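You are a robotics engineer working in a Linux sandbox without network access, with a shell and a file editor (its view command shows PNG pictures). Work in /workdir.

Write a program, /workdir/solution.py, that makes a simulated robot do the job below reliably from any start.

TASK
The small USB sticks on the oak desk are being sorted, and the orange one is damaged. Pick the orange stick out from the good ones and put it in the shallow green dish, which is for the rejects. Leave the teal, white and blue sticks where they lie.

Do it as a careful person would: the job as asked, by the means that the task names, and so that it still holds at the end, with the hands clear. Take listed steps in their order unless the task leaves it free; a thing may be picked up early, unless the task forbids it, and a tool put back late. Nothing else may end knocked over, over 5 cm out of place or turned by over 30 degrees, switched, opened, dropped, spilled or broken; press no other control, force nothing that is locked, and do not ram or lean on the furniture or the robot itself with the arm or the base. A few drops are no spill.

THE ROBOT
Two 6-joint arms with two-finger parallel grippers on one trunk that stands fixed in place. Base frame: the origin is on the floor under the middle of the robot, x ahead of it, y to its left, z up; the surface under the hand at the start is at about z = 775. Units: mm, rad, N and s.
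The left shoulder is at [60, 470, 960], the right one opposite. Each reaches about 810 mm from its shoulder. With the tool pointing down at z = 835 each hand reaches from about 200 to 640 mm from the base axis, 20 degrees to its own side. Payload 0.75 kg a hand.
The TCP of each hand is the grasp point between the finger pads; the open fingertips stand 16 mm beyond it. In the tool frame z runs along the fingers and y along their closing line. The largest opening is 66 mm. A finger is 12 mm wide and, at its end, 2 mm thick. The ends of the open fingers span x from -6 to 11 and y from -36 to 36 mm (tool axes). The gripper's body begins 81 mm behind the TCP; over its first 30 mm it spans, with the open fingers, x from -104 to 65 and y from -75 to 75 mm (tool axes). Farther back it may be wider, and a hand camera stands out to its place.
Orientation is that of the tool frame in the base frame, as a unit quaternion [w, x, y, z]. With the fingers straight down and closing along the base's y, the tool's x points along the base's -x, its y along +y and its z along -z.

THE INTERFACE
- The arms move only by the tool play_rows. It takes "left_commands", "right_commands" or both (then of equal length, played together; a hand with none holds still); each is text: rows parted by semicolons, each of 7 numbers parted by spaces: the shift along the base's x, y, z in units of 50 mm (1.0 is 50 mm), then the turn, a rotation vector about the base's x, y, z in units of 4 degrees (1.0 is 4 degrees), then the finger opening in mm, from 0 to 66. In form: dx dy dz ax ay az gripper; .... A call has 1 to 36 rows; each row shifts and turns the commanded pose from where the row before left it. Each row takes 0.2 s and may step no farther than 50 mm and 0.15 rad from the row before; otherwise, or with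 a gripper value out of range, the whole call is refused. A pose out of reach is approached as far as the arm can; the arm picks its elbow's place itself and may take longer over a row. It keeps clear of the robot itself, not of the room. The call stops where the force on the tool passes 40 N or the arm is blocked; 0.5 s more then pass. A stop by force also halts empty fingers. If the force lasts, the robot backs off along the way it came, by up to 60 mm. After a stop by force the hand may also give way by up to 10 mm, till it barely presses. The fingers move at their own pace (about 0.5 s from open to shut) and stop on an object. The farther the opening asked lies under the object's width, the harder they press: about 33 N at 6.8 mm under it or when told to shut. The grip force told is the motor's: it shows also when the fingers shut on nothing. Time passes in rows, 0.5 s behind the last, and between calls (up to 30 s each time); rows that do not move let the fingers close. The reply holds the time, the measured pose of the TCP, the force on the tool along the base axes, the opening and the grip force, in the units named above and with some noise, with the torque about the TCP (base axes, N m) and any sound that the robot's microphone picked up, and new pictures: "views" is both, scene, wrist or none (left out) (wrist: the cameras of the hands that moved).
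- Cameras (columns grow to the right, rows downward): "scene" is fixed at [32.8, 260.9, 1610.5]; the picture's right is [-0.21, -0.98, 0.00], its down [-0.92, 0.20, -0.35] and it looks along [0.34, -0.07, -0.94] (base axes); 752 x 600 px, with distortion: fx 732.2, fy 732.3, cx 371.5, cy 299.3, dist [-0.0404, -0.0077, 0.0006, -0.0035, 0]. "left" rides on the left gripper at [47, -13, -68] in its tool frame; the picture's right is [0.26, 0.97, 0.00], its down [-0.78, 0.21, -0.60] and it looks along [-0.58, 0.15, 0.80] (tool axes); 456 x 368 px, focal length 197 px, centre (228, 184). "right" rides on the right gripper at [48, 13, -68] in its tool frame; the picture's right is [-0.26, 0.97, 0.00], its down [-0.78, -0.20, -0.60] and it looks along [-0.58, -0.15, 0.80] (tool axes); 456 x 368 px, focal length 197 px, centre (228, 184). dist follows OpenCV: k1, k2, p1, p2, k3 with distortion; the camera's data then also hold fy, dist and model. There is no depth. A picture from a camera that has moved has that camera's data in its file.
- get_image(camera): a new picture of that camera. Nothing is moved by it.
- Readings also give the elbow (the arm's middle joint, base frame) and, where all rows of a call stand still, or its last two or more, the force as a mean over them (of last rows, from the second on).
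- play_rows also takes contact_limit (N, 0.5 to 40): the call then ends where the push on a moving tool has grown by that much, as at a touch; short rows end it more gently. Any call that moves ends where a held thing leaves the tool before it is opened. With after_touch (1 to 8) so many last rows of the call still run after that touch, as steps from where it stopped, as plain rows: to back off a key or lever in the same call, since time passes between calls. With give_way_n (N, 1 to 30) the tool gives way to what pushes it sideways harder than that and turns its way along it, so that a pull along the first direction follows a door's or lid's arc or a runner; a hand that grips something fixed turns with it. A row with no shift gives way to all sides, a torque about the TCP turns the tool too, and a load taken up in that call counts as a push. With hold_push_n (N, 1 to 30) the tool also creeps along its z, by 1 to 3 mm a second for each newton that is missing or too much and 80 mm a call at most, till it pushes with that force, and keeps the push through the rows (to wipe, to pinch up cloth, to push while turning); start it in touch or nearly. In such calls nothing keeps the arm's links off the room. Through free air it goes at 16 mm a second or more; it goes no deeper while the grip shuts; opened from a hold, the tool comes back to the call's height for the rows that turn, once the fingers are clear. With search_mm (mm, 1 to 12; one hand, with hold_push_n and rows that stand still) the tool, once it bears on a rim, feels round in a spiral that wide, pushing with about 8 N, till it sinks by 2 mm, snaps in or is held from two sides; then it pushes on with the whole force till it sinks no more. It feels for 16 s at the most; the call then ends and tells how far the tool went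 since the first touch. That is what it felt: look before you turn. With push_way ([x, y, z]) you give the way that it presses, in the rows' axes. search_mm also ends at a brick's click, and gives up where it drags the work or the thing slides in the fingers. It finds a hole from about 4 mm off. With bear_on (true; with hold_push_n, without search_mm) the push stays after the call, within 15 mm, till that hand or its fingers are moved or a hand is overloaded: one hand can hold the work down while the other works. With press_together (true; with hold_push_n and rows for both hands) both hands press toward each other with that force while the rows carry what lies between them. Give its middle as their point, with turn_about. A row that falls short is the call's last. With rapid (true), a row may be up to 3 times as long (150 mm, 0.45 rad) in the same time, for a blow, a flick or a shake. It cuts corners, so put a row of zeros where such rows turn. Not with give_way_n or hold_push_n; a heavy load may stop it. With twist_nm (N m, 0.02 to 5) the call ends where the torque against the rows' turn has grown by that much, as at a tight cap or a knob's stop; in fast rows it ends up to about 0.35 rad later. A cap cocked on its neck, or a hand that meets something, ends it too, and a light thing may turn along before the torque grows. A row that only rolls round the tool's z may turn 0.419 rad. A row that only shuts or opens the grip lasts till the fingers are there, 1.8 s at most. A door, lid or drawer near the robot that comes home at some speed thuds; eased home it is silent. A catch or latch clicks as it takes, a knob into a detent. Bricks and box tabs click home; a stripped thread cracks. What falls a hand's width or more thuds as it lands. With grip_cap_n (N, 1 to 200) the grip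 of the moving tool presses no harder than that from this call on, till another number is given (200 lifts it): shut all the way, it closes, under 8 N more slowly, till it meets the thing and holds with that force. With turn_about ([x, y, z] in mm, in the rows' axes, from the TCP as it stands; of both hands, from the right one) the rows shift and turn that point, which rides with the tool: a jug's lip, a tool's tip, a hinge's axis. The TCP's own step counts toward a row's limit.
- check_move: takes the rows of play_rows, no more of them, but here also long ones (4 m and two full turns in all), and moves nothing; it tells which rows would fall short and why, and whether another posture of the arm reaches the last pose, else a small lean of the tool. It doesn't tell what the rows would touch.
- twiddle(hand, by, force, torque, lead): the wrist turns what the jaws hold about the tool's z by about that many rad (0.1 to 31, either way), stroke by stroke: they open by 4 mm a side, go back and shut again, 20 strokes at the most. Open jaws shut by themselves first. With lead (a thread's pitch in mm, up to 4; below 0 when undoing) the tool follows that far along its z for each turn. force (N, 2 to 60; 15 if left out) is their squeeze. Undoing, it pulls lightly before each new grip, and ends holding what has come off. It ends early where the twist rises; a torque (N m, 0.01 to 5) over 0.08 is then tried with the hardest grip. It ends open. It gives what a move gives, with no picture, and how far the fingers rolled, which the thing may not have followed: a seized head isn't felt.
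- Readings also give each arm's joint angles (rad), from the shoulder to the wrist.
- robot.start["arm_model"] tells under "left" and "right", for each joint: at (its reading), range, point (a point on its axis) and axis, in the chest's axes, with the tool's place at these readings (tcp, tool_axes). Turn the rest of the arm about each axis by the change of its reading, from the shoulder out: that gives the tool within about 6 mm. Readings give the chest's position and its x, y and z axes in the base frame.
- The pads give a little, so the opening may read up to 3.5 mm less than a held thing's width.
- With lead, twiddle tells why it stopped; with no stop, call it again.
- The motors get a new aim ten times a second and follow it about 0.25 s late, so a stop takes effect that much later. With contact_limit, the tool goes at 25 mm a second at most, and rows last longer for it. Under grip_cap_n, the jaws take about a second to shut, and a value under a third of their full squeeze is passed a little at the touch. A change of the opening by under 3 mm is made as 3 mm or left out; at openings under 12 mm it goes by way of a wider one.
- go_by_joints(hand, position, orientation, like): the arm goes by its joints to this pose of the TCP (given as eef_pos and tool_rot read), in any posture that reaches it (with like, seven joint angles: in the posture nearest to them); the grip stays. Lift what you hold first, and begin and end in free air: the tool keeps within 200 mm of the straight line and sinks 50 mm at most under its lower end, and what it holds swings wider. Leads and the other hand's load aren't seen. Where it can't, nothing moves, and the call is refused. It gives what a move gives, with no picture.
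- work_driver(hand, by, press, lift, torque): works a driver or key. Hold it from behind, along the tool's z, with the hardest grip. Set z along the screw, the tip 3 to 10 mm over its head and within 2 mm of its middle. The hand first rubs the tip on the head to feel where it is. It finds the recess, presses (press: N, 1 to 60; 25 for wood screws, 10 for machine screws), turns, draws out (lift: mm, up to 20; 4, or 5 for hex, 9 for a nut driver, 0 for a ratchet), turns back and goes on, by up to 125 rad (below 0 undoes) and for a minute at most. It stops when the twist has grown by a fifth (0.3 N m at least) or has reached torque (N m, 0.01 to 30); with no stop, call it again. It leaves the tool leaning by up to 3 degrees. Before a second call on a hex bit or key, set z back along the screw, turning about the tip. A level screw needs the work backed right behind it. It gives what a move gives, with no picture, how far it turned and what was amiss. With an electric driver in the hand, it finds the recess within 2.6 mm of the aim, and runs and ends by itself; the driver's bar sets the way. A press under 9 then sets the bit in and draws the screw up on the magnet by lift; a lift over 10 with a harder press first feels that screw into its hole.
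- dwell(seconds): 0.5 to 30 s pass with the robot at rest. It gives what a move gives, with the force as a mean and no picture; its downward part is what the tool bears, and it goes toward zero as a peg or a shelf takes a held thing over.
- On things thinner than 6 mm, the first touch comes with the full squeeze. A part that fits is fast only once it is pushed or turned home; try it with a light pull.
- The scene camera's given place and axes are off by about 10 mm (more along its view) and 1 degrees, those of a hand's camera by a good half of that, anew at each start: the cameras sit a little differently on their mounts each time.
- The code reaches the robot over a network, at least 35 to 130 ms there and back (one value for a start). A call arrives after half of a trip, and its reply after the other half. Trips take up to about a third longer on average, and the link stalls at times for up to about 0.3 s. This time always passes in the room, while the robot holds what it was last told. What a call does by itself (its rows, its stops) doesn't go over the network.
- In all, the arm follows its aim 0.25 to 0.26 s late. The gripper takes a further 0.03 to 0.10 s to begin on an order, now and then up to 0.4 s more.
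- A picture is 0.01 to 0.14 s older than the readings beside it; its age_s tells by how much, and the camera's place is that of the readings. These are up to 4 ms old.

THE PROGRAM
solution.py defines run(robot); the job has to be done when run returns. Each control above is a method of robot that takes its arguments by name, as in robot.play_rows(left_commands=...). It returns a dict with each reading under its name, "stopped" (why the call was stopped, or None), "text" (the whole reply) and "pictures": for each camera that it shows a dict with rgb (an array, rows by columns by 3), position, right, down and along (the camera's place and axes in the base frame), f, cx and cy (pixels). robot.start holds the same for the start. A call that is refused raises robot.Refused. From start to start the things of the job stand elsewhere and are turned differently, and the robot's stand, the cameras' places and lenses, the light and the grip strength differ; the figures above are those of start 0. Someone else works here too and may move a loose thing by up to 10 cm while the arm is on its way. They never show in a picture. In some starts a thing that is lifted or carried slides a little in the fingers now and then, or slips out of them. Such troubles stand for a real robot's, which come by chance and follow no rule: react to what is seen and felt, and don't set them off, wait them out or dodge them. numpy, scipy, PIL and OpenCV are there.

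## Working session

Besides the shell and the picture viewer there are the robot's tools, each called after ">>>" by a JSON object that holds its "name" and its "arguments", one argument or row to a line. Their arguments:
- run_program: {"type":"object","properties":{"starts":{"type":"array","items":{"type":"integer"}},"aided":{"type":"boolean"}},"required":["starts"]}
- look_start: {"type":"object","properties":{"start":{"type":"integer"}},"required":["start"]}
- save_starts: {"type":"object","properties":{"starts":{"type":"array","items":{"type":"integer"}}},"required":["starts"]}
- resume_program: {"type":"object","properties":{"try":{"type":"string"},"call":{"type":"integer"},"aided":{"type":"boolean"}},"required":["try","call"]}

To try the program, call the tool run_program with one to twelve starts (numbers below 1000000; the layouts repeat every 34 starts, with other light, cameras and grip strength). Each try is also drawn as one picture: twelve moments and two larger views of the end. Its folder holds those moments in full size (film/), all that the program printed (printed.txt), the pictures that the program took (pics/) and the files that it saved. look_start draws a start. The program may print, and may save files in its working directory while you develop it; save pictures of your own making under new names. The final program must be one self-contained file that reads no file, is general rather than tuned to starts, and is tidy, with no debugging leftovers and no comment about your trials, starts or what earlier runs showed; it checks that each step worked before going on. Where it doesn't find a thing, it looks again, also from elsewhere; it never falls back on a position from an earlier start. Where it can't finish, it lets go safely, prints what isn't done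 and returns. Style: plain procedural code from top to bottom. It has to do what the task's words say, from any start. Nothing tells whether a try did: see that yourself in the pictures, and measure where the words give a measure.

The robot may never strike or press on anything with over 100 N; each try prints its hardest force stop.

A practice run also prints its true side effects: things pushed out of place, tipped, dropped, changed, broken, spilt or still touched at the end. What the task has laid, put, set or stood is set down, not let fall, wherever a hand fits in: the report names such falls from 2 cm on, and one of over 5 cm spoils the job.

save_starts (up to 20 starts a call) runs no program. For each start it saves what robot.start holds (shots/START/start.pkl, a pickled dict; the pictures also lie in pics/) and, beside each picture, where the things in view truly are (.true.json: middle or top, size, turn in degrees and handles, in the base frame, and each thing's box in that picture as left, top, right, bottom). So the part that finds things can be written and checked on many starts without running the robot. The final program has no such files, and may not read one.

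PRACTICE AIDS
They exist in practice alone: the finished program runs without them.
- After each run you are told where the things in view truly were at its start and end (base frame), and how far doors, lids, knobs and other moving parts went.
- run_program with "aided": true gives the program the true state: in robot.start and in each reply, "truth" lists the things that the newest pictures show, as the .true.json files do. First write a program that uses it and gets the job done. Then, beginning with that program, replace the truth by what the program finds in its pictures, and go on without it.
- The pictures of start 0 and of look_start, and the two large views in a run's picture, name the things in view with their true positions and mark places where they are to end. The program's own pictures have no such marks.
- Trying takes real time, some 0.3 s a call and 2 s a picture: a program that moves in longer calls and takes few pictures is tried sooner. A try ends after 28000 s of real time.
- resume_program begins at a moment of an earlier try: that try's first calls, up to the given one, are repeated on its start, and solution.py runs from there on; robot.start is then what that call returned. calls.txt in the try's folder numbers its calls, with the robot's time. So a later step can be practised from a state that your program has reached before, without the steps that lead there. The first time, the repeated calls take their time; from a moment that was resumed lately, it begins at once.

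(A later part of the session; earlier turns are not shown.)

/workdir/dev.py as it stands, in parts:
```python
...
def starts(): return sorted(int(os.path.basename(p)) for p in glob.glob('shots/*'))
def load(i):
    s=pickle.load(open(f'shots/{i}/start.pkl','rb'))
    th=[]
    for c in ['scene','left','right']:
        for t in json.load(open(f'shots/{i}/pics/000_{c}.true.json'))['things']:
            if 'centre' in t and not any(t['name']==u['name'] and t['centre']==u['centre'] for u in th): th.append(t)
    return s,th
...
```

View /workdir/pics/w.png

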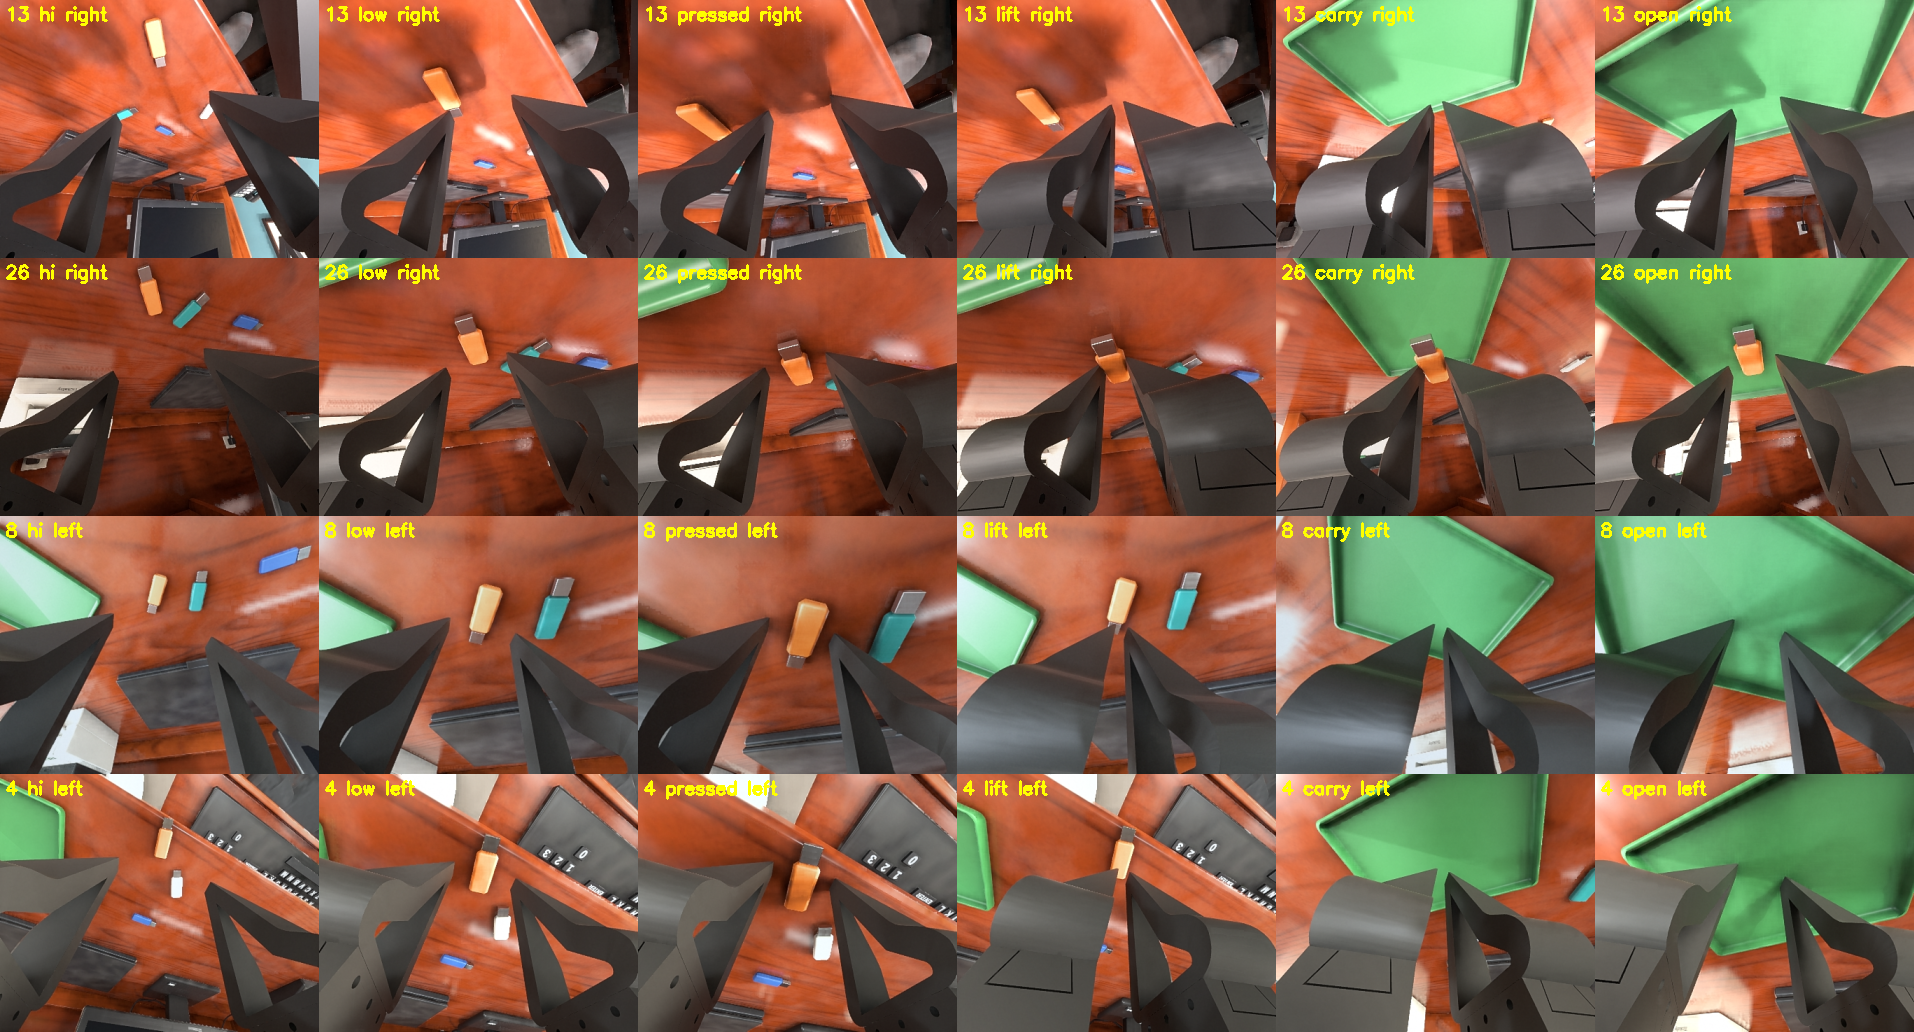

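```bash
cd /workdir; cat > percep.py <<'E'
import cv2
import numpy as np
from scipy.spatial.transform import Rotation

DESK_Z = 775.0
BODY = np.array([40.0, 18.0])
THICK = 8.0
DISH = np.array([170.0, 120.0])
TIP = np.array([8.0, 0.0, 16.0])

def project(picture, points):
    d = points - picture["position"]
    depth = np.maximum(d @ picture["along"], 1e-3)
    x, y = d @ picture["right"] / depth, d @ picture["down"] / depth
    r2 = np.minimum(x * x + y * y, 4.0)
    k1, k2, p1, p2, k3 = picture.get("dist", np.zeros(5))
    gain = 1 + r2 * (k1 + r2 * (k2 + r2 * k3))
    u = x * gain + 2 * p1 * x * y + p2 * (r2 + 2 * x * x)
    v = y * gain + 2 * p2 * x * y + p1 * (r2 + 2 * y * y)
    return picture["cx"] + picture["f"] * u, picture["cy"] + picture.get("fy", picture["f"]) * v

def sample(picture, points):
    u, v = project(picture, points)
    u, v = (np.clip(a, -9, 9999).astype(np.float32) for a in (u, v))
    rgb = cv2.remap(picture["rgb"], u, v, cv2.INTER_LINEAR).astype(np.float32) / 255
    return cv2.GaussianBlur(rgb, (0, 0), 0.8)

def hsv(rgb):
    h, s, v = cv2.split(cv2.cvtColor(rgb, cv2.COLOR_RGB2HSV))
    return (h + 60) % 360 - 60, s, v

def plan_view(picture, centre, half, z, step):
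    ticks = np.arange(-half, half + step, step)
    x, y = np.meshgrid(centre[0] + ticks, centre[1] + ticks)
    points = np.dstack([x, y, np.full_like(x, z)])
    rgb = sample(picture, points)
    ray = points - picture["position"]
    rgb[np.hypot(ray[..., 0], ray[..., 1]) > -2.6 * ray[..., 2]] = 0
    return rgb, points[0, 0, :2]

def is_wood(h, s, v):
    return (h > 0) & (h < 20) & (s > 0.3) & (v > 0.2)

def is_green(h, s, v):
    return (h > 95) & (h < 152) & (s > 0.18) & (v > 0.15)

def find_sticks(picture, centre, half):
    rgb, origin = plan_view(picture, centre, half, DESK_Z + 5, 1.0)
    h, s, v = hsv(rgb)
    wood, green = is_wood(h, s, v), is_green(h, s, v)
    found = []
    for low in (20, 22, 26, 32):
        mask = ((h > low) & (h < 75) & (s > 0.11) & (v > 0.35)).astype(np.uint8)
        mask = cv2.morphologyEx(mask, cv2.MORPH_OPEN, cv2.getStructuringElement(cv2.MORPH_ELLIPSE, (5, 5)))
        for outline in cv2.findContours(mask, cv2.RETR_EXTERNAL, cv2.CHAIN_APPROX_NONE)[0]:
            area = cv2.contourArea(outline)
            if not 180 < area < 1700:
                continue
            middle, (a, b), angle = cv2.minAreaRect(outline)
            size = np.array([max(a, b), min(a, b)]) + 1
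            if not (28 < size[0] < 64 and 7 < size[1] < 32 and size[0] > 1.4 * size[1] and area > 0.68 * a * b):
                continue
            x, y, w, hh = cv2.boundingRect(outline)
            box = np.s_[max(y - 12, 0):y + hh + 12, max(x - 12, 0):x + w + 12]
            outside = np.ones(mask.shape, np.uint8)
            cv2.drawContours(outside, [outline], -1, 0, -1)
            away = cv2.distanceTransform(outside[box], cv2.DIST_L2, 3)
            inner, ring = away == 0, (away > 3) & (away < 10)
            on_wood, on_green = wood[box][ring].mean(), green[box][ring].mean()
            ground = (wood[box] | green[box]) & ring
            if on_wood + on_green < 0.4:
                continue
            colour = np.median(rgb[box][inner], axis=0)
            back = np.median(rgb[box][ground], axis=0)
            found.append(dict(xy=origin + middle, heading=np.radians(angle + (90 if b > a else 0)), size=size, fill=area / (a * b),
                              wood=on_wood, green=on_green, colour=colour, back=back, low=low, sat=np.median(s[box][inner])))
    return found

def find_tips(picture, position, rotation, gap):
    step = 0.4
    x, y = np.meshgrid(np.arange(-22, 30, step), np.arange(-60, 60, step))
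    plane = np.dstack([x, y, np.full_like(x, TIP[2])])
    rgb = sample(picture, plane @ rotation.as_matrix().T + position)
    chroma = rgb.max(axis=2) - rgb.min(axis=2)
    limit = np.clip(0.45 * np.percentile(chroma, 60), 0.1, 0.25)
    grey = ((chroma < limit) & (rgb.max(axis=2) < 0.75)).astype(np.uint8)
    grey = cv2.morphologyEx(grey, cv2.MORPH_OPEN, np.ones((3, 3), np.uint8))
    labels = cv2.connectedComponents(grey, connectivity=4)[1]
    corners = []
    for side in (-1, 1):
        root = labels[(x < -15) & (side * y > gap / 2 + 12) & (labels > 0)]
        if root.size < 50:
            return None
        finger = labels == np.bincount(root).argmax()
        corners.append(plane[finger][np.argmax((x - 0.8 * side * y)[finger])])
    return np.array(corners)
E
cat > t1.py <<'E'
from dev import *
import percep as P, time
from scipy.spatial.transform import Rotation as Rot
np.set_printoptions(precision=2,suppress=True,linewidth=200)
rows=[];fp=[]
for i in starts():
    s,th=load(i)
    t=[t for t in th if t['name']=='USB stick'][0]
    a=np.radians(t['yaw']);c=np.array(t['centre'][:2])-6*np.array([-np.sin(a),np.cos(a)])
    for cam in ['scene','left','right']:
        t0=time.time()
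        F=P.find_sticks(s['pictures'][cam],(450,150),520)
        ok=[f for f in F if np.linalg.norm(f['xy']-c)<48]
        if ok:
            f=ok[0];rows.append((cam,i,f['xy']-c,(np.degrees(f['heading'])-t['yaw'])%180-90,f))
        elif cam=='scene': print('miss',i,cam)
        for f in F:
            if np.linalg.norm(f['xy']-c)>=48: print('FP',i,cam,f['xy'].round(),f['size'].round(),'fill %.2f wood %.2f sat %.2f'%(f['fill'],f['wood'],f['sat']),f['low'],f['colour'],f['back'])
print(time.time()-t0)
for cam in ['scene','left','right']:
    R=[r for r in rows if r[0]==cam]
    q=lambda v:np.percentile(v,[0,5,50,95,100])
    print(cam,len(R),'mean',np.mean([r[2] for r in R],0),'err',q([np.linalg.norm(r[2]) for r in R]),'ang',q([r[3] for r in R]))
    for k in('fill','wood','sat'): print('  ',k,q([r[4][k] for r in R]))
    print('   size',q([r[4]['size'][0] for r in R]),q([r[4]['size'][1] for r in R]),'Gratio',q([r[4]['colour'][1]/r[4]['back'][1] for r in R]),'Rratio',q([r[4]['colour'][0]/r[4]['back'][0] for r in R]))
for h in('left','right'):
    C=[]
    for i in starts():
        s,th=load(i)
        w,x,y,z=s[h+'_tool_rot'];R=Rot.from_quat([x,y,z,w]);p=np.array(s[h+'_eef_pos'])
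        c=P.find_tips(s['pictures'][h],p,R,66)
        if c is not None and abs(c[0,0]-c[1,0])<3 and 50<c[1,1]-c[0,1]<85: C.append([*c.mean(0)[:2],c[1,1]-c[0,1],c[1,0]-c[0,0]])
    print(h,len(C),np.mean(C,0),np.std(C,0),np.min(C,0),np.max(C,0))
E
python3 t1.py
```

```text
FP 0 scene [206. 376.] [61. 22.] fill 0.70 wood 0.50 sat 0.16 20 [0.38 0.34 0.32] [0.42 0.23 0.17]
FP 0 scene [248.  54.] [51. 12.] fill 0.70 wood 0.76 sat 0.23 20 [0.45 0.39 0.35] [0.67 0.45 0.39]
FP 0 scene [248.  53.] [46. 10.] fill 0.76 wood 0.77 sat 0.22 22 [0.45 0.39 0.35] [0.68 0.47 0.39]
FP 1 scene [ 952. -222.] [37. 16.] fill 0.71 wood 0.57 sat 0.82 20 [0.79 0.36 0.14] [0.55 0.24 0.1 ]
FP 4 right [358. 136.] [57. 24.] fill 0.69 wood 0.90 sat 0.21 22 [0.45 0.42 0.35] [0.42 0.19 0.1 ]
FP 4 right [358. 137.] [53. 23.] fill 0.71 wood 0.87 sat 0.20 26 [0.44 0.42 0.36] [0.41 0.19 0.1 ]
FP 5 left [390.   9.] [41. 11.] fill 0.85 wood 0.42 sat 0.22 20 [0.67 0.59 0.53] [0.75 0.47 0.39]
FP 5 left [390.   9.] [40.  8.] fill 0.80 wood 0.41 sat 0.21 22 [0.62 0.55 0.49] [0.76 0.48 0.4 ]
FP 6 scene [319.  -3.] [44.  9.] fill 0.73 wood 0.82 sat 0.25 20 [0.43 0.37 0.33] [0.75 0.47 0.38]
FP 6 scene [178. 371.] [34. 16.] fill 0.74 wood 0.40 sat 0.72 22 [0.62 0.34 0.17] [0.73 0.37 0.21]
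FP 6 scene [ 415. -100.] [35. 17.] fill 0.78 wood 0.62 sat 0.14 22 [0.41 0.38 0.35] [0.66 0.35 0.26]
FP 6 scene [ 415. -100.] [34. 16.] fill 0.73 wood 0.64 sat 0.14 26 [0.41 0.38 0.35] [0.66 0.36 0.26]
FP 6 right [324.  94.] [50. 18.] fill 0.82 wood 0.64 sat 0.67 22 [0.52 0.3  0.17] [0.48 0.27 0.19]
FP 7 scene [212. 311.] [33. 18.] fill 0.88 wood 0.42 sat 0.19 22 [0.6  0.54 0.49] [0.73 0.42 0.32]
FP 7 right [ 376. -361.] [33. 18.] fill 0.69 wood 0.65 sat 0.38 20 [0.96 0.74 0.57] [0.83 0.55 0.44]
FP 8 scene [219. 121.] [34. 11.] fill 0.70 wood 0.85 sat 0.37 20 [0.76 0.56 0.47] [0.6  0.33 0.22]
FP 8 right [246.  74.] [44. 18.] fill 0.69 wood 0.44 sat 0.70 22 [0.46 0.27 0.14] [0.58 0.37 0.31]
FP 10 right [ 638. -272.] [45. 23.] fill 0.70 wood 0.41 sat 0.12 26 [0.82 0.78 0.72] [0.36 0.2  0.15]
FP 11 scene [236. -40.] [36. 10.] fill 0.79 wood 0.49 sat 0.26 20 [0.73 0.6  0.53] [0.71 0.36 0.26]
FP 11 scene [658. -80.] [47.  8.] fill 0.72 wood 0.45 sat 0.13 22 [0.91 0.87 0.79] [0.4  0.26 0.21]
FP 13 scene [ 312. -360.] [47. 22.] fill 0.88 wood 0.74 sat 0.56 22 [0.99 0.7  0.43] [0.79 0.43 0.33]
FP 13 scene [ 316. -360.] [34. 21.] fill 0.90 wood 0.70 sat 0.55 26 [1.   0.72 0.44] [0.79 0.44 0.33]
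FP 15 scene [315. 316.] [32. 15.] fill 0.73 wood 0.52 sat 0.12 20 [0.59 0.55 0.51] [0.67 0.37 0.3 ]
FP 16 scene [194.  34.] [45.  7.] fill 0.75 wood 0.54 sat 0.70 20 [0.66 0.37 0.2 ] [0.56 0.32 0.23]
FP 18 scene [172. 128.] [42.  8.] fill 0.74 wood 0.47 sat 0.72 20 [0.64 0.34 0.18] [0.58 0.32 0.23]
FP 18 scene [238. -10.] [45. 10.] fill 0.80 wood 0.66 sat 0.18 20 [0.46 0.42 0.38] [0.71 0.42 0.36]
FP 18 scene [238. -10.] [44.  9.] fill 0.75 wood 0.67 sat 0.17 22 [0.46 0.42 0.38] [0.71 0.44 0.37]
FP 19 right [251. 101.] [57. 30.] fill 0.80 wood 0.60 sat 0.72 22 [0.46 0.26 0.13] [0.43 0.22 0.15]
FP 19 right [ 349. -339.] [29. 15.] fill 0.69 wood 0.52 sat 0.67 22 [0.91 0.56 0.3 ] [0.7  0.43 0.32]
FP 20 scene [321. 263.] [33. 11.] fill 0.69 wood 0.84 sat 0.38 22 [0.57 0.44 0.36] [0.54 0.31 0.22]
FP 20 right [289. 225.] [58. 22.] fill 0.75 wood 0.48 sat 0.13 20 [0.43 0.41 0.37] [0.42 0.22 0.16]
FP 20 right [ 779. -103.] [57. 21.] fill 0.73 wood 0.74 sat 0.81 20 [0.53 0.25 0.1 ] [0.43 0.22 0.12]
FP 20 right [289. 225.] [58. 22.] fill 0.74 wood 0.48 sat 0.13 22 [0.43 0.41 0.37] [0.42 0.22 0.16]
FP 20 right [289. 225.] [58. 22.] fill 0.73 wood 0.48 sat 0.12 26 [0.43 0.41 0.37] [0.41 0.22 0.16]
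FP 20 right [289. 225.] [58. 22.] fill 0.71 wood 0.48 sat 0.12 32 [0.43 0.41 0.38] [0.41 0.22 0.15]
FP 21 right [ 367. -358.] [51. 26.] fill 0.85 wood 0.76 sat 0.62 20 [0.79 0.49 0.3 ] [0.7  0.38 0.29]
FP 21 right [ 370. -358.] [38. 24.] fill 0.80 wood 0.58 sat 0.63 22 [0.79 0.49 0.29] [0.69 0.38 0.28]
FP 24 left [200. 316.] [42. 10.] fill 0.79 wood 0.89 sat 0.57 20 [0.71 0.46 0.31] [0.47 0.26 0.21]
FP 24 left [200. 317.] [37.  8.] fill 0.69 wood 0.92 sat 0.57 22 [0.71 0.47 0.31] [0.51 0.29 0.22]
FP 25 scene [ 933. -247.] [60. 15.] fill 0.70 wood 0.79 sat 0.81 20 [1.   0.47 0.19] [0.99 0.43 0.18]
FP 26 left [193. 316.] [40.  8.] fill 0.70 wood 0.42 sat 0.57 20 [0.51 0.34 0.22] [0.39 0.17 0.08]
FP 27 scene [ 264. -356.] [40. 28.] fill 0.90 wood 0.99 sat 0.59 20 [0.85 0.58 0.35] [0.66 0.35 0.23]
FP 27 scene [ 362. -362.] [36. 18.] fill 0.85 wood 0.83 sat 0.66 22 [0.75 0.46 0.26] [0.64 0.35 0.24]
FP 27 left [232.  91.] [41. 20.] fill 0.74 wood 0.82 sat 0.72 20 [0.49 0.26 0.14] [0.45 0.29 0.23]
FP 27 left [222. -30.] [41. 16.] fill 0.70 wood 0.42 sat 0.15 20 [0.84 0.77 0.71] [0.74 0.4  0.32]
FP 27 left [222. -30.] [40. 15.] fill 0.69 wood 0.41 sat 0.15 22 [0.86 0.78 0.73] [0.74 0.41 0.32]
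FP 28 scene [210.  45.] [41. 10.] fill 0.73 wood 0.76 sat 0.23 20 [0.41 0.35 0.31] [0.58 0.36 0.29]
FP 29 scene [185. 415.] [55. 27.] fill 0.84 wood 0.46 sat 0.60 20 [0.71 0.46 0.29] [0.55 0.29 0.18]
FP 29 scene [185. 416.] [51. 25.] fill 0.84 wood 0.47 sat 0.60 22 [0.73 0.47 0.29] [0.56 0.3  0.18]
FP 30 left [340. 134.] [59. 30.] fill 0.71 wood 0.46 sat 0.15 22 [0.82 0.75 0.69] [0.67 0.39 0.3 ]
FP 30 left [352.  78.] [52. 14.] fill 0.68 wood 0.42 sat 0.58 22 [0.98 0.68 0.41] [0.79 0.44 0.34]
FP 31 scene [251.  -8.] [43. 11.] fill 0.74 wood 0.61 sat 0.18 20 [0.39 0.35 0.32] [0.69 0.48 0.41]
FP 31 scene [ 896. -255.] [31. 22.] fill 0.71 wood 0.77 sat 0.78 20 [0.68 0.33 0.15] [0.64 0.3  0.14]
FP 31 scene [252. -10.] [40.  9.] fill 0.70 wood 0.56 sat 0.18 22 [0.39 0.35 0.32] [0.69 0.48 0.41]
FP 32 left [277. 246.] [30. 15.] fill 0.70 wood 0.44 sat 0.69 20 [0.68 0.37 0.21] [0.64 0.35 0.21]
FP 34 scene [252. 176.] [36. 14.] fill 0.68 wood 0.61 sat 0.17 20 [0.37 0.33 0.3 ] [0.55 0.28 0.19]
FP 34 scene [ 290. -205.] [46. 16.] fill 0.68 wood 0.54 sat 0.44 32 [1.   0.81 0.56] [0.89 0.52 0.34]
FP 34 left [855.  64.] [60. 21.] fill 0.70 wood 0.44 sat 0.13 20 [0.59 0.55 0.51] [0.34 0.19 0.15]
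FP 34 left [857.  64.] [56. 21.] fill 0.70 wood 0.43 sat 0.13 22 [0.59 0.56 0.52] [0.34 0.2  0.16]
FP 34 right [ 750. -211.] [28. 14.] fill 0.69 wood 0.51 sat 0.86 20 [0.37 0.16 0.05] [0.42 0.19 0.09]
FP 35 left [216. 320.] [51. 20.] fill 0.83 wood 0.65 sat 0.59 22 [0.82 0.53 0.34] [0.65 0.36 0.24]
FP 36 left [354. 314.] [36. 21.] fill 0.68 wood 0.53 sat 0.12 20 [0.88 0.82 0.78] [0.87 0.48 0.37]
FP 37 scene [339. 356.] [51. 14.] fill 0.81 wood 0.57 sat 0.15 20 [0.98 0.9  0.83] [0.44 0.17 0.08]
FP 37 scene [250. 281.] [59. 31.] fill 0.77 wood 0.55 sat 0.20 20 [0.42 0.37 0.34] [0.57 0.29 0.21]
FP 37 scene [339. 357.] [49. 14.] fill 0.79 wood 0.55 sat 0.14 22 [0.99 0.91 0.84] [0.43 0.17 0.08]
FP 37 scene [342. 359.] [39. 12.] fill 0.78 wood 0.49 sat 0.14 26 [1.   0.92 0.86] [0.41 0.16 0.08]
FP 38 right [ 890. -134.] [30. 16.] fill 0.72 wood 0.65 sat 0.88 20 [0.38 0.16 0.05] [0.43 0.19 0.07]
FP 39 scene [257. 419.] [29. 10.] fill 0.76 wood 0.49 sat 0.66 22 [1.   0.59 0.34] [0.91 0.5  0.31]
FP 39 left [458. 236.] [44. 25.] fill 0.90 wood 0.90 sat 0.32 20 [0.98 0.85 0.67] [0.73 0.37 0.26]
FP 39 left [458. 235.] [43. 23.] fill 0.89 wood 0.90 sat 0.31 22 [0.98 0.87 0.68] [0.72 0.36 0.26]
FP 39 left [459. 235.] [40. 20.] fill 0.90 wood 0.88 sat 0.30 26 [0.99 0.89 0.69] [0.71 0.35 0.24]
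FP 39 left [459. 235.] [38. 17.] fill 0.89 wood 0.76 sat 0.29 32 [0.99 0.89 0.7 ] [0.72 0.35 0.24]
FP 39 right [358.   3.] [47. 11.] fill 0.74 wood 0.90 sat 0.34 20 [0.43 0.34 0.28] [0.39 0.21 0.15]
FP 39 right [358. -86.] [34.  9.] fill 0.73 wood 0.42 sat 0.33 22 [0.57 0.45 0.38] [0.52 0.29 0.21]
FP 40 right [307. 103.] [31. 10.] fill 0.75 wood 0.64 sat 0.18 20 [0.45 0.41 0.37] [0.32 0.15 0.1 ]
FP 42 right [ 316. -362.] [62. 18.] fill 0.82 wood 0.80 sat 0.37 20 [1.   0.83 0.63] [0.98 0.59 0.46]
FP 42 right [ 314. -362.] [60. 18.] fill 0.79 wood 0.80 sat 0.36 22 [1.   0.84 0.64] [0.98 0.59 0.47]
FP 42 right [ 312. -362.] [56. 17.] fill 0.79 wood 0.75 sat 0.33 26 [1.   0.84 0.66] [0.98 0.6  0.47]
FP 45 scene [ 190. -128.] [50. 15.] fill 0.81 wood 0.40 sat 0.65 22 [0.68 0.4  0.23] [0.63 0.37 0.24]
FP 45 scene [ 260. -366.] [46.  9.] fill 0.89 wood 0.83 sat 0.54 22 [0.91 0.64 0.42] [0.65 0.36 0.28]
FP 45 scene [ 266. -366.] [31.  8.] fill 0.88 wood 0.82 sat 0.53 26 [0.93 0.67 0.43] [0.65 0.36 0.28]
FP 47 scene [202.  80.] [48. 28.] fill 0.71 wood 0.58 sat 0.28 20 [0.41 0.34 0.29] [0.51 0.24 0.14]
FP 47 scene [201.  84.] [42. 27.] fill 0.77 wood 0.54 sat 0.28 22 [0.4  0.35 0.3 ] [0.52 0.24 0.14]
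FP 47 scene [200.  84.] [40. 26.] fill 0.76 wood 0.52 sat 0.27 26 [0.4  0.36 0.31] [0.52 0.25 0.14]
FP 47 scene [ 227. -328.] [29. 10.] fill 0.80 wood 0.63 sat 0.61 26 [0.88 0.59 0.35] [0.66 0.37 0.24]
FP 47 right [ 371. -357.] [64. 28.] fill 0.75 wood 0.92 sat 0.65 20 [0.79 0.47 0.27] [0.77 0.4  0.29]
FP 47 right [ 304. -358.] [48. 25.] fill 0.82 wood 0.73 sat 0.21 20 [0.86 0.77 0.68] [0.8  0.49 0.37]
FP 47 right [ 304. -358.] [47. 24.] fill 0.83 wood 0.74 sat 0.21 22 [0.86 0.77 0.68] [0.8  0.49 0.37]
FP 47 right [ 303. -359.] [45. 23.] fill 0.83 wood 0.73 sat 0.21 26 [0.86 0.77 0.68] [0.8 0.5 0.4]
FP 52 right [255.  86.] [62. 30.] fill 0.79 wood 0.64 sat 0.70 20 [0.48 0.27 0.14] [0.44 0.22 0.15]
FP 53 left [212. 363.] [47. 24.] fill 0.82 wood 0.51 sat 0.14 20 [0.38 0.36 0.33] [0.48 0.3  0.23]
FP 53 left [254. 128.] [48.  7.] fill 0.73 wood 0.47 sat 0.33 20 [0.89 0.72 0.59] [0.78 0.46 0.34]
FP 53 left [211. 362.] [47. 23.] fill 0.82 wood 0.50 sat 0.14 22 [0.38 0.36 0.33] [0.47 0.29 0.23]
FP 53 left [211. 362.] [46. 23.] fill 0.81 wood 0.50 sat 0.14 26 [0.38 0.36 0.33] [0.46 0.29 0.23]
FP 53 left [229. 263.] [63. 32.] fill 0.83 wood 0.47 sat 0.16 26 [0.51 0.48 0.43] [0.8  0.46 0.33]
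FP 53 left [211. 361.] [44. 22.] fill 0.73 wood 0.46 sat 0.14 32 [0.38 0.36 0.33] [0.44 0.28 0.22]
FP 53 left [228. 264.] [63. 30.] fill 0.82 wood 0.48 sat 0.16 32 [0.51 0.48 0.43] [0.8  0.47 0.34]
FP 54 left [184. 491.] [32. 14.] fill 0.83 wood 0.47 sat 0.56 20 [0.68 0.45 0.3 ] [0.56 0.29 0.19]
FP 54 left [184. 491.] [30. 13.] fill 0.81 wood 0.47 sat 0.56 22 [0.69 0.46 0.31] [0.58 0.3  0.2 ]
FP 55 right [ 450. -356.] [53. 22.] fill 0.69 wood 0.68 sat 0.46 22 [0.45 0.33 0.25] [0.54 0.33 0.25]
FP 55 right [ 370. -356.] [56. 29.] fill 0.84 wood 0.65 sat 0.62 22 [0.8  0.51 0.3 ] [0.67 0.38 0.28]
FP 56 scene [ 245. -135.] [50.  8.] fill 0.73 wood 0.44 sat 0.63 22 [0.91 0.55 0.34] [0.76 0.47 0.4 ]
FP 59 scene [ 186. -296.] [60.  9.] fill 0.74 wood 0.46 sat 0.33 22 [0.95 0.77 0.6 ] [0.56 0.34 0.29]
FP 60 left [924. 396.] [29. 11.] fill 0.68 wood 0.91 sat 0.85 20 [0.44 0.19 0.06] [0.44 0.19 0.07]
FP 61 scene [ 406. -362.] [40. 18.] fill 0.77 wood 0.82 sat 0.67 20 [0.61 0.35 0.2 ] [0.6  0.33 0.24]
FP 61 scene [ 302. -357.] [30. 17.] fill 0.76 wood 0.49 sat 0.57 26 [0.88 0.6  0.38] [0.67 0.37 0.24]
FP 62 scene [198. -29.] [39.  9.] fill 0.70 wood 0.73 sat 0.29 20 [0.47 0.39 0.34] [0.68 0.47 0.38]
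FP 63 right [ 325. -273.] [59. 13.] fill 0.69 wood 0.42 sat 0.64 22 [0.75 0.45 0.27] [0.67 0.43 0.37]
FP 64 scene [327.  -1.] [46. 10.] fill 0.79 wood 0.58 sat 0.19 20 [0.46 0.41 0.37] [0.72 0.5  0.44]
FP 64 scene [253. 380.] [52. 16.] fill 0.70 wood 0.45 sat 0.73 22 [0.52 0.29 0.14] [0.78 0.42 0.28]
FP 64 right [567.  50.] [46.  7.] fill 0.80 wood 0.45 sat 0.57 20 [0.4  0.3  0.17] [0.39 0.23 0.14]
FP 65 right [ 748. -191.] [63. 21.] fill 0.71 wood 0.74 sat 0.83 20 [0.39 0.17 0.06] [0.37 0.16 0.06]
FP 68 scene [675.  52.] [42. 25.] fill 0.79 wood 0.50 sat 0.13 20 [0.87 0.81 0.76] [0.39 0.23 0.17]
FP 68 scene [675.  51.] [41. 25.] fill 0.78 wood 0.49 sat 0.13 22 [0.87 0.82 0.76] [0.39 0.22 0.17]
FP 69 right [329.  46.] [44.  9.] fill 0.71 wood 0.93 sat 0.17 20 [0.47 0.42 0.39] [0.36 0.17 0.1 ]
FP 70 right [ 292. -318.] [52.  8.] fill 0.71 wood 0.63 sat 0.56 22 [0.81 0.53 0.36] [0.77 0.49 0.36]
FP 72 right [338. -82.] [62. 19.] fill 0.78 wood 0.57 sat 0.63 22 [0.67 0.43 0.25] [0.52 0.28 0.18]
FP 73 scene [345. 248.] [51. 31.] fill 0.75 wood 0.50 sat 0.12 20 [0.42 0.39 0.36] [0.44 0.21 0.14]
FP 73 scene [345. 248.] [50. 31.] fill 0.74 wood 0.50 sat 0.12 22 [0.42 0.39 0.37] [0.44 0.21 0.14]
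FP 73 scene [344. 248.] [49. 30.] fill 0.71 wood 0.47 sat 0.12 26 [0.42 0.39 0.37] [0.43 0.21 0.14]
FP 74 right [264.  94.] [52. 30.] fill 0.82 wood 0.60 sat 0.69 22 [0.49 0.29 0.15] [0.36 0.17 0.1 ]
FP 75 scene [646. -19.] [54. 13.] fill 0.75 wood 0.44 sat 0.16 20 [0.95 0.88 0.8 ] [0.52 0.3  0.23]
FP 75 scene [646. -20.] [52. 12.] fill 0.79 wood 0.43 sat 0.16 22 [0.95 0.88 0.8 ] [0.51 0.3  0.23]
FP 75 scene [647. -20.] [49. 11.] fill 0.77 wood 0.41 sat 0.15 26 [0.96 0.89 0.81] [0.49 0.29 0.22]
FP 76 scene [218. 180.] [58. 30.] fill 0.80 wood 0.50 sat 0.23 22 [0.39 0.34 0.3 ] [0.65 0.37 0.27]
FP 76 left [902.  35.] [59.  9.] fill 0.77 wood 0.45 sat 0.23 32 [0.49 0.46 0.36] [0.53 0.21 0.08]
FP 76 right [ 657. -149.] [61. 22.] fill 0.77 wood 0.41 sat 0.12 20 [0.72 0.68 0.63] [0.37 0.24 0.19]
FP 76 right [ 280. -362.] [60. 16.] fill 0.77 wood 0.94 sat 0.60 20 [0.9  0.57 0.36] [0.96 0.55 0.39]
FP 76 right [ 657. -149.] [60. 22.] fill 0.74 wood 0.40 sat 0.12 22 [0.72 0.69 0.64] [0.36 0.23 0.19]
FP 76 right [ 280. -364.] [45. 13.] fill 0.82 wood 0.76 sat 0.60 22 [0.9  0.57 0.36] [0.96 0.55 0.39]
FP 77 right [352.  97.] [47. 10.] fill 0.76 wood 0.61 sat 0.17 20 [0.41 0.38 0.34] [0.3  0.13 0.07]
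FP 77 right [352.  98.] [46.  9.] fill 0.77 wood 0.60 sat 0.16 22 [0.42 0.38 0.34] [0.29 0.13 0.07]
FP 81 scene [793. 112.] [31. 16.] fill 0.69 wood 0.42 sat 0.63 20 [0.6  0.36 0.22] [0.45 0.21 0.13]
FP 82 right [274. -47.] [31. 10.] fill 0.70 wood 0.56 sat 0.67 20 [0.7  0.39 0.23] [0.71 0.42 0.29]
FP 82 right [274. -90.] [43. 14.] fill 0.73 wood 0.62 sat 0.64 20 [0.81 0.48 0.3 ] [0.73 0.42 0.31]
FP 82 right [ 937. -358.] [57. 24.] fill 0.70 wood 0.79 sat 0.83 20 [0.59 0.27 0.1 ] [0.51 0.22 0.09]
FP 86 right [250.  90.] [57. 28.] fill 0.75 wood 0.49 sat 0.68 20 [0.41 0.24 0.13] [0.4  0.23 0.18]
FP 87 right [260.  87.] [50. 14.] fill 0.72 wood 0.46 sat 0.66 26 [0.43 0.27 0.15] [0.3  0.14 0.07]
FP 89 scene [ 966. -176.] [50. 11.] fill 0.75 wood 0.93 sat 0.79 20 [0.96 0.46 0.2 ] [0.4  0.18 0.14]
FP 89 right [342. 180.] [38. 22.] fill 0.88 wood 0.91 sat 0.71 20 [0.9  0.54 0.27] [0.5  0.22 0.12]
FP 89 right [265. 110.] [35. 17.] fill 0.73 wood 0.58 sat 0.15 20 [0.39 0.36 0.33] [0.53 0.28 0.2 ]
FP 89 right [342. 180.] [37. 19.] fill 0.85 wood 0.90 sat 0.70 22 [0.93 0.56 0.27] [0.49 0.21 0.11]
FP 89 right [264. 110.] [35. 16.] fill 0.75 wood 0.58 sat 0.15 22 [0.39 0.36 0.33] [0.53 0.28 0.21]
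FP 89 right [264. 109.] [32. 16.] fill 0.74 wood 0.57 sat 0.15 26 [0.39 0.36 0.33] [0.53 0.29 0.21]
FP 91 right [284.  -2.] [33. 11.] fill 0.71 wood 0.43 sat 0.71 20 [0.44 0.26 0.14] [0.58 0.35 0.3 ]
FP 92 right [ 302. -359.] [62. 23.] fill 0.83 wood 0.72 sat 0.54 20 [0.99 0.71 0.45] [0.77 0.43 0.34]
FP 92 right [ 302. -360.] [61. 22.] fill 0.82 wood 0.72 sat 0.54 22 [0.99 0.71 0.46] [0.77 0.43 0.34]
FP 92 right [ 304. -360.] [43. 20.] fill 0.75 wood 0.58 sat 0.56 26 [1.   0.71 0.44] [0.77 0.44 0.34]
FP 94 scene [246. 120.] [29. 19.] fill 0.82 wood 0.58 sat 0.28 20 [0.49 0.41 0.35] [0.4  0.2  0.11]
FP 94 scene [257.  94.] [47. 13.] fill 0.69 wood 0.45 sat 0.78 20 [0.54 0.26 0.12] [0.51 0.24 0.12]
FP 94 scene [246. 120.] [29. 18.] fill 0.84 wood 0.57 sat 0.27 22 [0.49 0.42 0.35] [0.39 0.19 0.11]
FP 94 left [301. 200.] [58. 20.] fill 0.78 wood 0.43 sat 0.12 20 [0.75 0.69 0.65] [0.78 0.48 0.39]
FP 94 left [ 804. -188.] [44. 16.] fill 0.73 wood 0.82 sat 0.84 20 [0.68 0.31 0.11] [0.55 0.22 0.12]
FP 94 left [301. 199.] [57. 19.] fill 0.78 wood 0.43 sat 0.12 22 [0.75 0.69 0.65] [0.78 0.48 0.39]
FP 94 left [317. 121.] [38.  8.] fill 0.68 wood 0.47 sat 0.24 26 [0.73 0.63 0.55] [0.78 0.45 0.33]
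FP 94 right [329.  17.] [46. 12.] fill 0.73 wood 0.93 sat 0.31 22 [0.54 0.44 0.36] [0.35 0.16 0.08]
FP 94 right [329.  18.] [39. 10.] fill 0.72 wood 0.92 sat 0.29 26 [0.54 0.46 0.38] [0.34 0.17 0.09]
FP 95 scene [ 361. -361.] [33. 19.] fill 0.77 wood 0.54 sat 0.62 22 [0.79 0.51 0.3 ] [0.74 0.4  0.3 ]
FP 96 scene [218. 208.] [30. 10.] fill 0.77 wood 0.54 sat 0.17 22 [0.41 0.37 0.34] [0.59 0.33 0.21]
FP 96 right [ 528. -176.] [61. 23.] fill 0.70 wood 0.67 sat 0.25 22 [0.95 0.81 0.71] [0.74 0.54 0.45]
FP 97 scene [308.   3.] [48. 11.] fill 0.76 wood 0.82 sat 0.30 22 [0.38 0.32 0.27] [0.62 0.42 0.33]
FP 97 right [327.  38.] [50. 22.] fill 0.72 wood 0.98 sat 0.24 20 [0.47 0.4  0.35] [0.48 0.24 0.14]
FP 97 right [328.  39.] [46. 20.] fill 0.71 wood 0.97 sat 0.23 22 [0.47 0.4  0.35] [0.47 0.24 0.15]
FP 97 right [328.  46.] [32. 18.] fill 0.75 wood 0.85 sat 0.20 26 [0.44 0.4  0.35] [0.46 0.26 0.19]
FP 98 left [278. 356.] [31. 21.] fill 0.83 wood 0.76 sat 0.57 20 [0.71 0.46 0.3 ] [0.56 0.31 0.21]
FP 98 left [278. 356.] [29. 19.] fill 0.81 wood 0.78 sat 0.57 22 [0.72 0.47 0.31] [0.56 0.32 0.22]
0.05980181694030762
scene 100 mean [-2.33 -0.7 ] err [ 1.48  3.73 13.15 26.25 39.83] ang [-3.   -1.81  0.02  1.57  6.  ]
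   fill [0.74 0.8  0.89 0.9  0.91]
   wood [0.44 0.88 0.92 1.   1.  ]
   sat [0.23 0.39 0.61 0.75 0.78]
   size [38.26 39.74 41.89 50.4  52.96] [15.79 18.44 19.94 21.21 22.02] Gratio [1.56 1.92 2.39 2.78 2.91] Rratio [1.   1.36 1.74 2.09 2.24]
left 79 mean [-1.25  0.35] err [ 2.6   6.32 11.81 25.11 35.08] ang [-4.69 -2.87  0.9   5.1   8.  ]
   fill [0.74 0.8  0.88 0.9  0.94]
   wood [0.58 0.68 0.91 1.   1.  ]
   sat [0.19 0.23 0.43 0.64 0.68]
   size [34.85 37.87 42.37 50.45 53.23] [18.67 19.56 20.8  24.34 26.66] Gratio [1.99 2.06 2.37 2.74 2.8 ] Rratio [1.16 1.2  1.45 1.76 1.94]
right 33 mean [ 2.87 -9.43] err [ 5.71  7.89 15.84 36.78 41.16] ang [-6.4  -3.57  0.13  4.24  6.  ]
   fill [0.72 0.81 0.86 0.89 0.93]
   wood [0.53 0.54 0.89 0.94 0.96]
   sat [0.49 0.56 0.72 0.8  0.82]
   size [34.2  36.88 42.   45.86 46.17] [11.98 18.59 20.74 24.37 27.07] Gratio [2.15 2.22 2.64 3.1  3.25] Rratio [1.51 1.56 1.95 2.37 2.43]
left 73 [ 8.1  -0.75 66.59 -0.2 ] [3.89 4.04 4.05 0.64] [ -0.6 -12.8  57.6  -2.8] [18.   7.6 76.8  1.2]
right 75 [ 5.97 -0.72 66.91  0.5 ] [3.58 3.66 5.38 0.74] [-2.2 -9.2 50.4 -1.6] [14.   7.  83.2  2. ]
```

```bash
cd /workdir; python3 - <<'E'
s=open('percep.py').read()
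a=s.index('def find_sticks');b=s.index('def find_tips')
s=s[:a]+'''def find_sticks(picture, centre, half):
    rgb, origin = plan_view(picture, centre, half, DESK_Z + 5, 1.0)
    h, s, v = hsv(rgb)
    green = is_green(h, s, v)
    ground = is_wood(h, s, v) | green
    yellow = rgb[..., 1] - rgb[..., 2]
    disc = cv2.getStructuringElement(cv2.MORPH_ELLIPSE, (5, 5))
    found = []
    for least_hue in (20, 22, 26, 32):
        mask = (h > least_hue) & (h < 75) & (yellow > 0.08) & (v > 0.3)
        mask = cv2.morphologyEx(mask.astype(np.uint8), cv2.MORPH_OPEN, disc)
        for outline in cv2.findContours(mask, cv2.RETR_EXTERNAL, cv2.CHAIN_APPROX_NONE)[0]:
            middle, (a, b), angle = cv2.minAreaRect(outline)
            length, width = max(a, b) + 1, min(a, b) + 1
            if not (26 < length < 64 and 7 < width < 34 and length > 1.35 * width):
                continue
            heading = np.radians(angle + (90 if b > a else 0))
            x, y, w, d = cv2.boundingRect(outline)
            corner = np.array([max(x - 14, 0), max(y - 14, 0)])
            box = np.s_[corner[1]:y + d + 14, corner[0]:x + w + 14]
            outside = np.ones_like(mask[box])
            cv2.drawContours(outside, [outline - corner], -1, 0, -1)
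            away = cv2.distanceTransform(outside, cv2.DIST_L2, 3)
            ring = (away > 3) & (away < 10)
            backdrop = ring & ground[box]
            if backdrop.sum() < 0.35 * ring.sum():
                continue
            colour = np.median(rgb[box][away == 0], axis=0)
            back = np.median(rgb[box][backdrop], axis=0)
            contrast = (colour[:2] / back[:2]).max()
            if colour[1] - colour[2] < 0.11 or colour[0] < 0.5 or contrast < 1.3:
                continue
            ends = [middle + side * (length / 2 + 5) * direction(heading) for side in (-1, 1)]
            greyest = min(np.median(cv2.getRectSubPix(s, (5, 5), tuple(end))) for end in ends)
            plug = greyest < 0.62 * np.median(s[box][backdrop])
            fill = cv2.contourArea(outline) / (a * b)
            score = (np.exp(-((length - BODY[0] - 2) / 13) ** 2 - ((width - BODY[1] - 2) / 9) ** 2)
                     * np.clip((fill - 0.6) / 0.28, 0, 1) * np.clip((contrast - 1.2) / 0.7, 0, 1)
                     * backdrop.sum() / ring.sum() * (1.0 if plug else 0.4))
            found.append(dict(xy=origin + middle, heading=heading, score=score, plug=plug, size=np.array([length, width]), contrast=contrast, fill=fill,
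                              on_green=green[box][ring].sum() / backdrop.sum(), colour=colour))
    best = []
    for stick in sorted(found, key=lambda stick: -stick["score"]):
        if all(np.linalg.norm(stick["xy"] - other["xy"]) > 20 for other in best):
            best.append(stick)
    return best

def direction(angle):
    return np.array([np.cos(angle), np.sin(angle)])

'''+s[b:]
open('percep.py','w').write(s)
E
cat > t1.py <<'E'
from dev import *
import percep as P, time
np.set_printoptions(precision=2,suppress=True,linewidth=200)
tp=[];fp=[]
def fmt(f): return 'sc %.2f plug %d size %s fill %.2f con %.2f'%(f['score'],f['plug'],f['size'].round(),f['fill'],f['contrast'])
for i in starts():
    s,th=load(i)
    t=[t for t in th if t['name']=='USB stick'][0]
    a=np.radians(t['yaw']);c=np.array(t['centre'][:2])-6*np.array([-np.sin(a),np.cos(a)])
    for cam in ['scene','left','right']:
        F=P.find_sticks(s['pictures'][cam],(450,150),520)
        ok=[f for f in F if np.linalg.norm(f['xy']-c)<62]
        if ok: tp.append((ok[0]['score'],i,cam,fmt(ok[0])))
        elif cam=='scene': print('miss',i,cam)
        for f in F:
            if not ok or f is not ok[0]: fp.append((f['score'],i,cam,f['xy'].round(),fmt(f)))
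print(len(tp),len(fp))
for r in sorted(tp)[:10]: print('TP',*r[1:])
for r in sorted(fp,key=lambda r:-r[0])[:8]: print('FP',*r[1:])
print('--- runs')
for d in sorted(glob.glob('runs/00[34]*')):
    for tag,r in pickle.load(open(d+'/log.pkl','rb'))[1:]:
        for cam,p in r['pictures'].items():
            if cam!='scene' and tag in('hi','mid','low','low2','pressed','lift','open','up') and d[-2:] in('t0','26','t8'):
                F=P.find_sticks(p,r[cam+'_eef_pos'][:2],110)
                t=[t for t in r['truth'] if t['name']=='USB stick'][0]
                a=np.radians(t['yaw']);c=np.array(t['centre'][:2])-6*np.array([-np.sin(a),np.cos(a)])
                print(d[-2:],tag,[(f['xy']-c,round((np.degrees(f['heading'])-t['yaw'])%180-90),fmt(f)) for f in F])
E
python3 t1.py
```

```text
219 80
TP 8 left sc 0.00 plug 0 size [44. 17.] fill 0.38 con 1.78
TP 39 right sc 0.02 plug 1 size [30. 12.] fill 0.66 con 2.53
TP 32 left sc 0.04 plug 1 size [29. 18.] fill 0.66 con 2.55
TP 12 left sc 0.04 plug 1 size [38. 11.] fill 0.67 con 2.00
TP 90 right sc 0.05 plug 1 size [29. 20.] fill 0.67 con 2.79
TP 86 scene sc 0.18 plug 1 size [41. 15.] fill 0.75 con 2.31
TP 30 right sc 0.19 plug 1 size [39. 12.] fill 0.83 con 2.16
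TP 5 right sc 0.23 plug 1 size [41. 20.] fill 0.72 con 2.82
TP 10 left sc 0.26 plug 1 size [35. 21.] fill 0.75 con 2.14
TP 99 left sc 0.27 plug 1 size [36. 20.] fill 0.76 con 2.36
FP 57 scene [202. 162.] sc 0.22 plug 1 size [33. 19.] fill 0.86 con 1.93
FP 24 left [200. 316.] sc 0.15 plug 1 size [42. 10.] fill 0.79 con 1.78
FP 13 scene [ 312. -360.] sc 0.15 plug 0 size [47. 22.] fill 0.88 con 1.62
FP 35 left [216. 320.] sc 0.14 plug 1 size [51. 20.] fill 0.83 con 1.49
FP 27 scene [ 264. -356.] sc 0.12 plug 0 size [40. 28.] fill 0.90 con 1.67
FP 98 left [278. 355.] sc 0.11 plug 1 size [30. 21.] fill 0.84 con 1.48
FP 29 scene [185. 416.] sc 0.10 plug 1 size [51. 25.] fill 0.84 con 1.57
FP 80 scene [753.  98.] sc 0.08 plug 0 size [44. 15.] fill 0.83 con 2.56
--- runs
t0 hi [(array([ -5.75, -10.98]), 0, 'sc 0.89 plug 1 size [42. 20.] fill 0.87 con 2.41')]
t0 mid [(array([-4.99, -8.82]), 2, 'sc 0.91 plug 1 size [41. 20.] fill 0.89 con 2.47')]
t0 low [(array([-3.85, -8.38]), 0, 'sc 0.92 plug 1 size [41. 20.] fill 0.90 con 2.46')]
t0 low2 [(array([-3.85, -8.18]), 0, 'sc 0.91 plug 1 size [41. 19.] fill 0.92 con 2.43')]
t0 lift [(array([ 15.48, -16.05]), 0, 'sc 0.09 plug 1 size [55. 25.] fill 0.79 con 1.58')]
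t0 open [(array([-1.35, -8.78]), 0, 'sc 0.81 plug 1 size [44. 22.] fill 0.92 con 3.06')]
t0 up [(array([-3.05, -8.38]), 0, 'sc 0.77 plug 1 size [43. 22.] fill 0.91 con 2.68')]
26 hi [(array([2.65, 1.83]), -1, 'sc 0.91 plug 1 size [40. 19.] fill 0.90 con 2.65')]
26 mid [(array([1.58, 1.96]), -1, 'sc 0.91 plug 1 size [40. 19.] fill 0.91 con 2.71')]
26 low [(array([0.32, 1.33]), 1, 'sc 0.95 plug 1 size [40. 18.] fill 0.89 con 2.35')]
26 low2 [(array([-0.37,  0.83]), 0, 'sc 0.37 plug 0 size [41. 18.] fill 0.87 con 2.18')]
26 pressed [(array([-0.33,  1.31]), 0, 'sc 0.35 plug 0 size [40. 17.] fill 0.87 con 2.24')]
26 lift [(array([8.32, 5.19]), 0, 'sc 0.34 plug 0 size [42. 19.] fill 0.84 con 1.92')]
26 open [(array([4.6 , 5.25]), -1, 'sc 0.35 plug 0 size [45. 21.] fill 0.87 con 2.67')]
26 up [(array([3.32, 3.47]), -1, 'sc 0.38 plug 0 size [42. 21.] fill 0.88 con 2.46')]
t8 hi [(array([ 1.34, -3.53]), -1, 'sc 0.92 plug 1 size [42. 20.] fill 0.91 con 2.57')]
t8 mid [(array([ 2.49, -0.17]), 0, 'sc 0.91 plug 1 size [42. 20.] fill 0.90 con 2.43')]
t8 low [(array([2.35, 0.26]), -1, 'sc 0.93 plug 1 size [43. 20.] fill 0.92 con 2.45')]
t8 low2 [(array([3.45, 0.41]), 0, 'sc 0.98 plug 1 size [43. 20.] fill 0.90 con 2.04')]
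t8 pressed [(array([5.33, 0.44]), 1, 'sc 0.96 plug 1 size [44. 20.] fill 0.89 con 2.11')]
t8 lift [(array([ 3.4 , -0.39]), 0, 'sc 0.95 plug 1 size [43. 20.] fill 0.92 con 2.53')]
t8 open []
t8 up []
```

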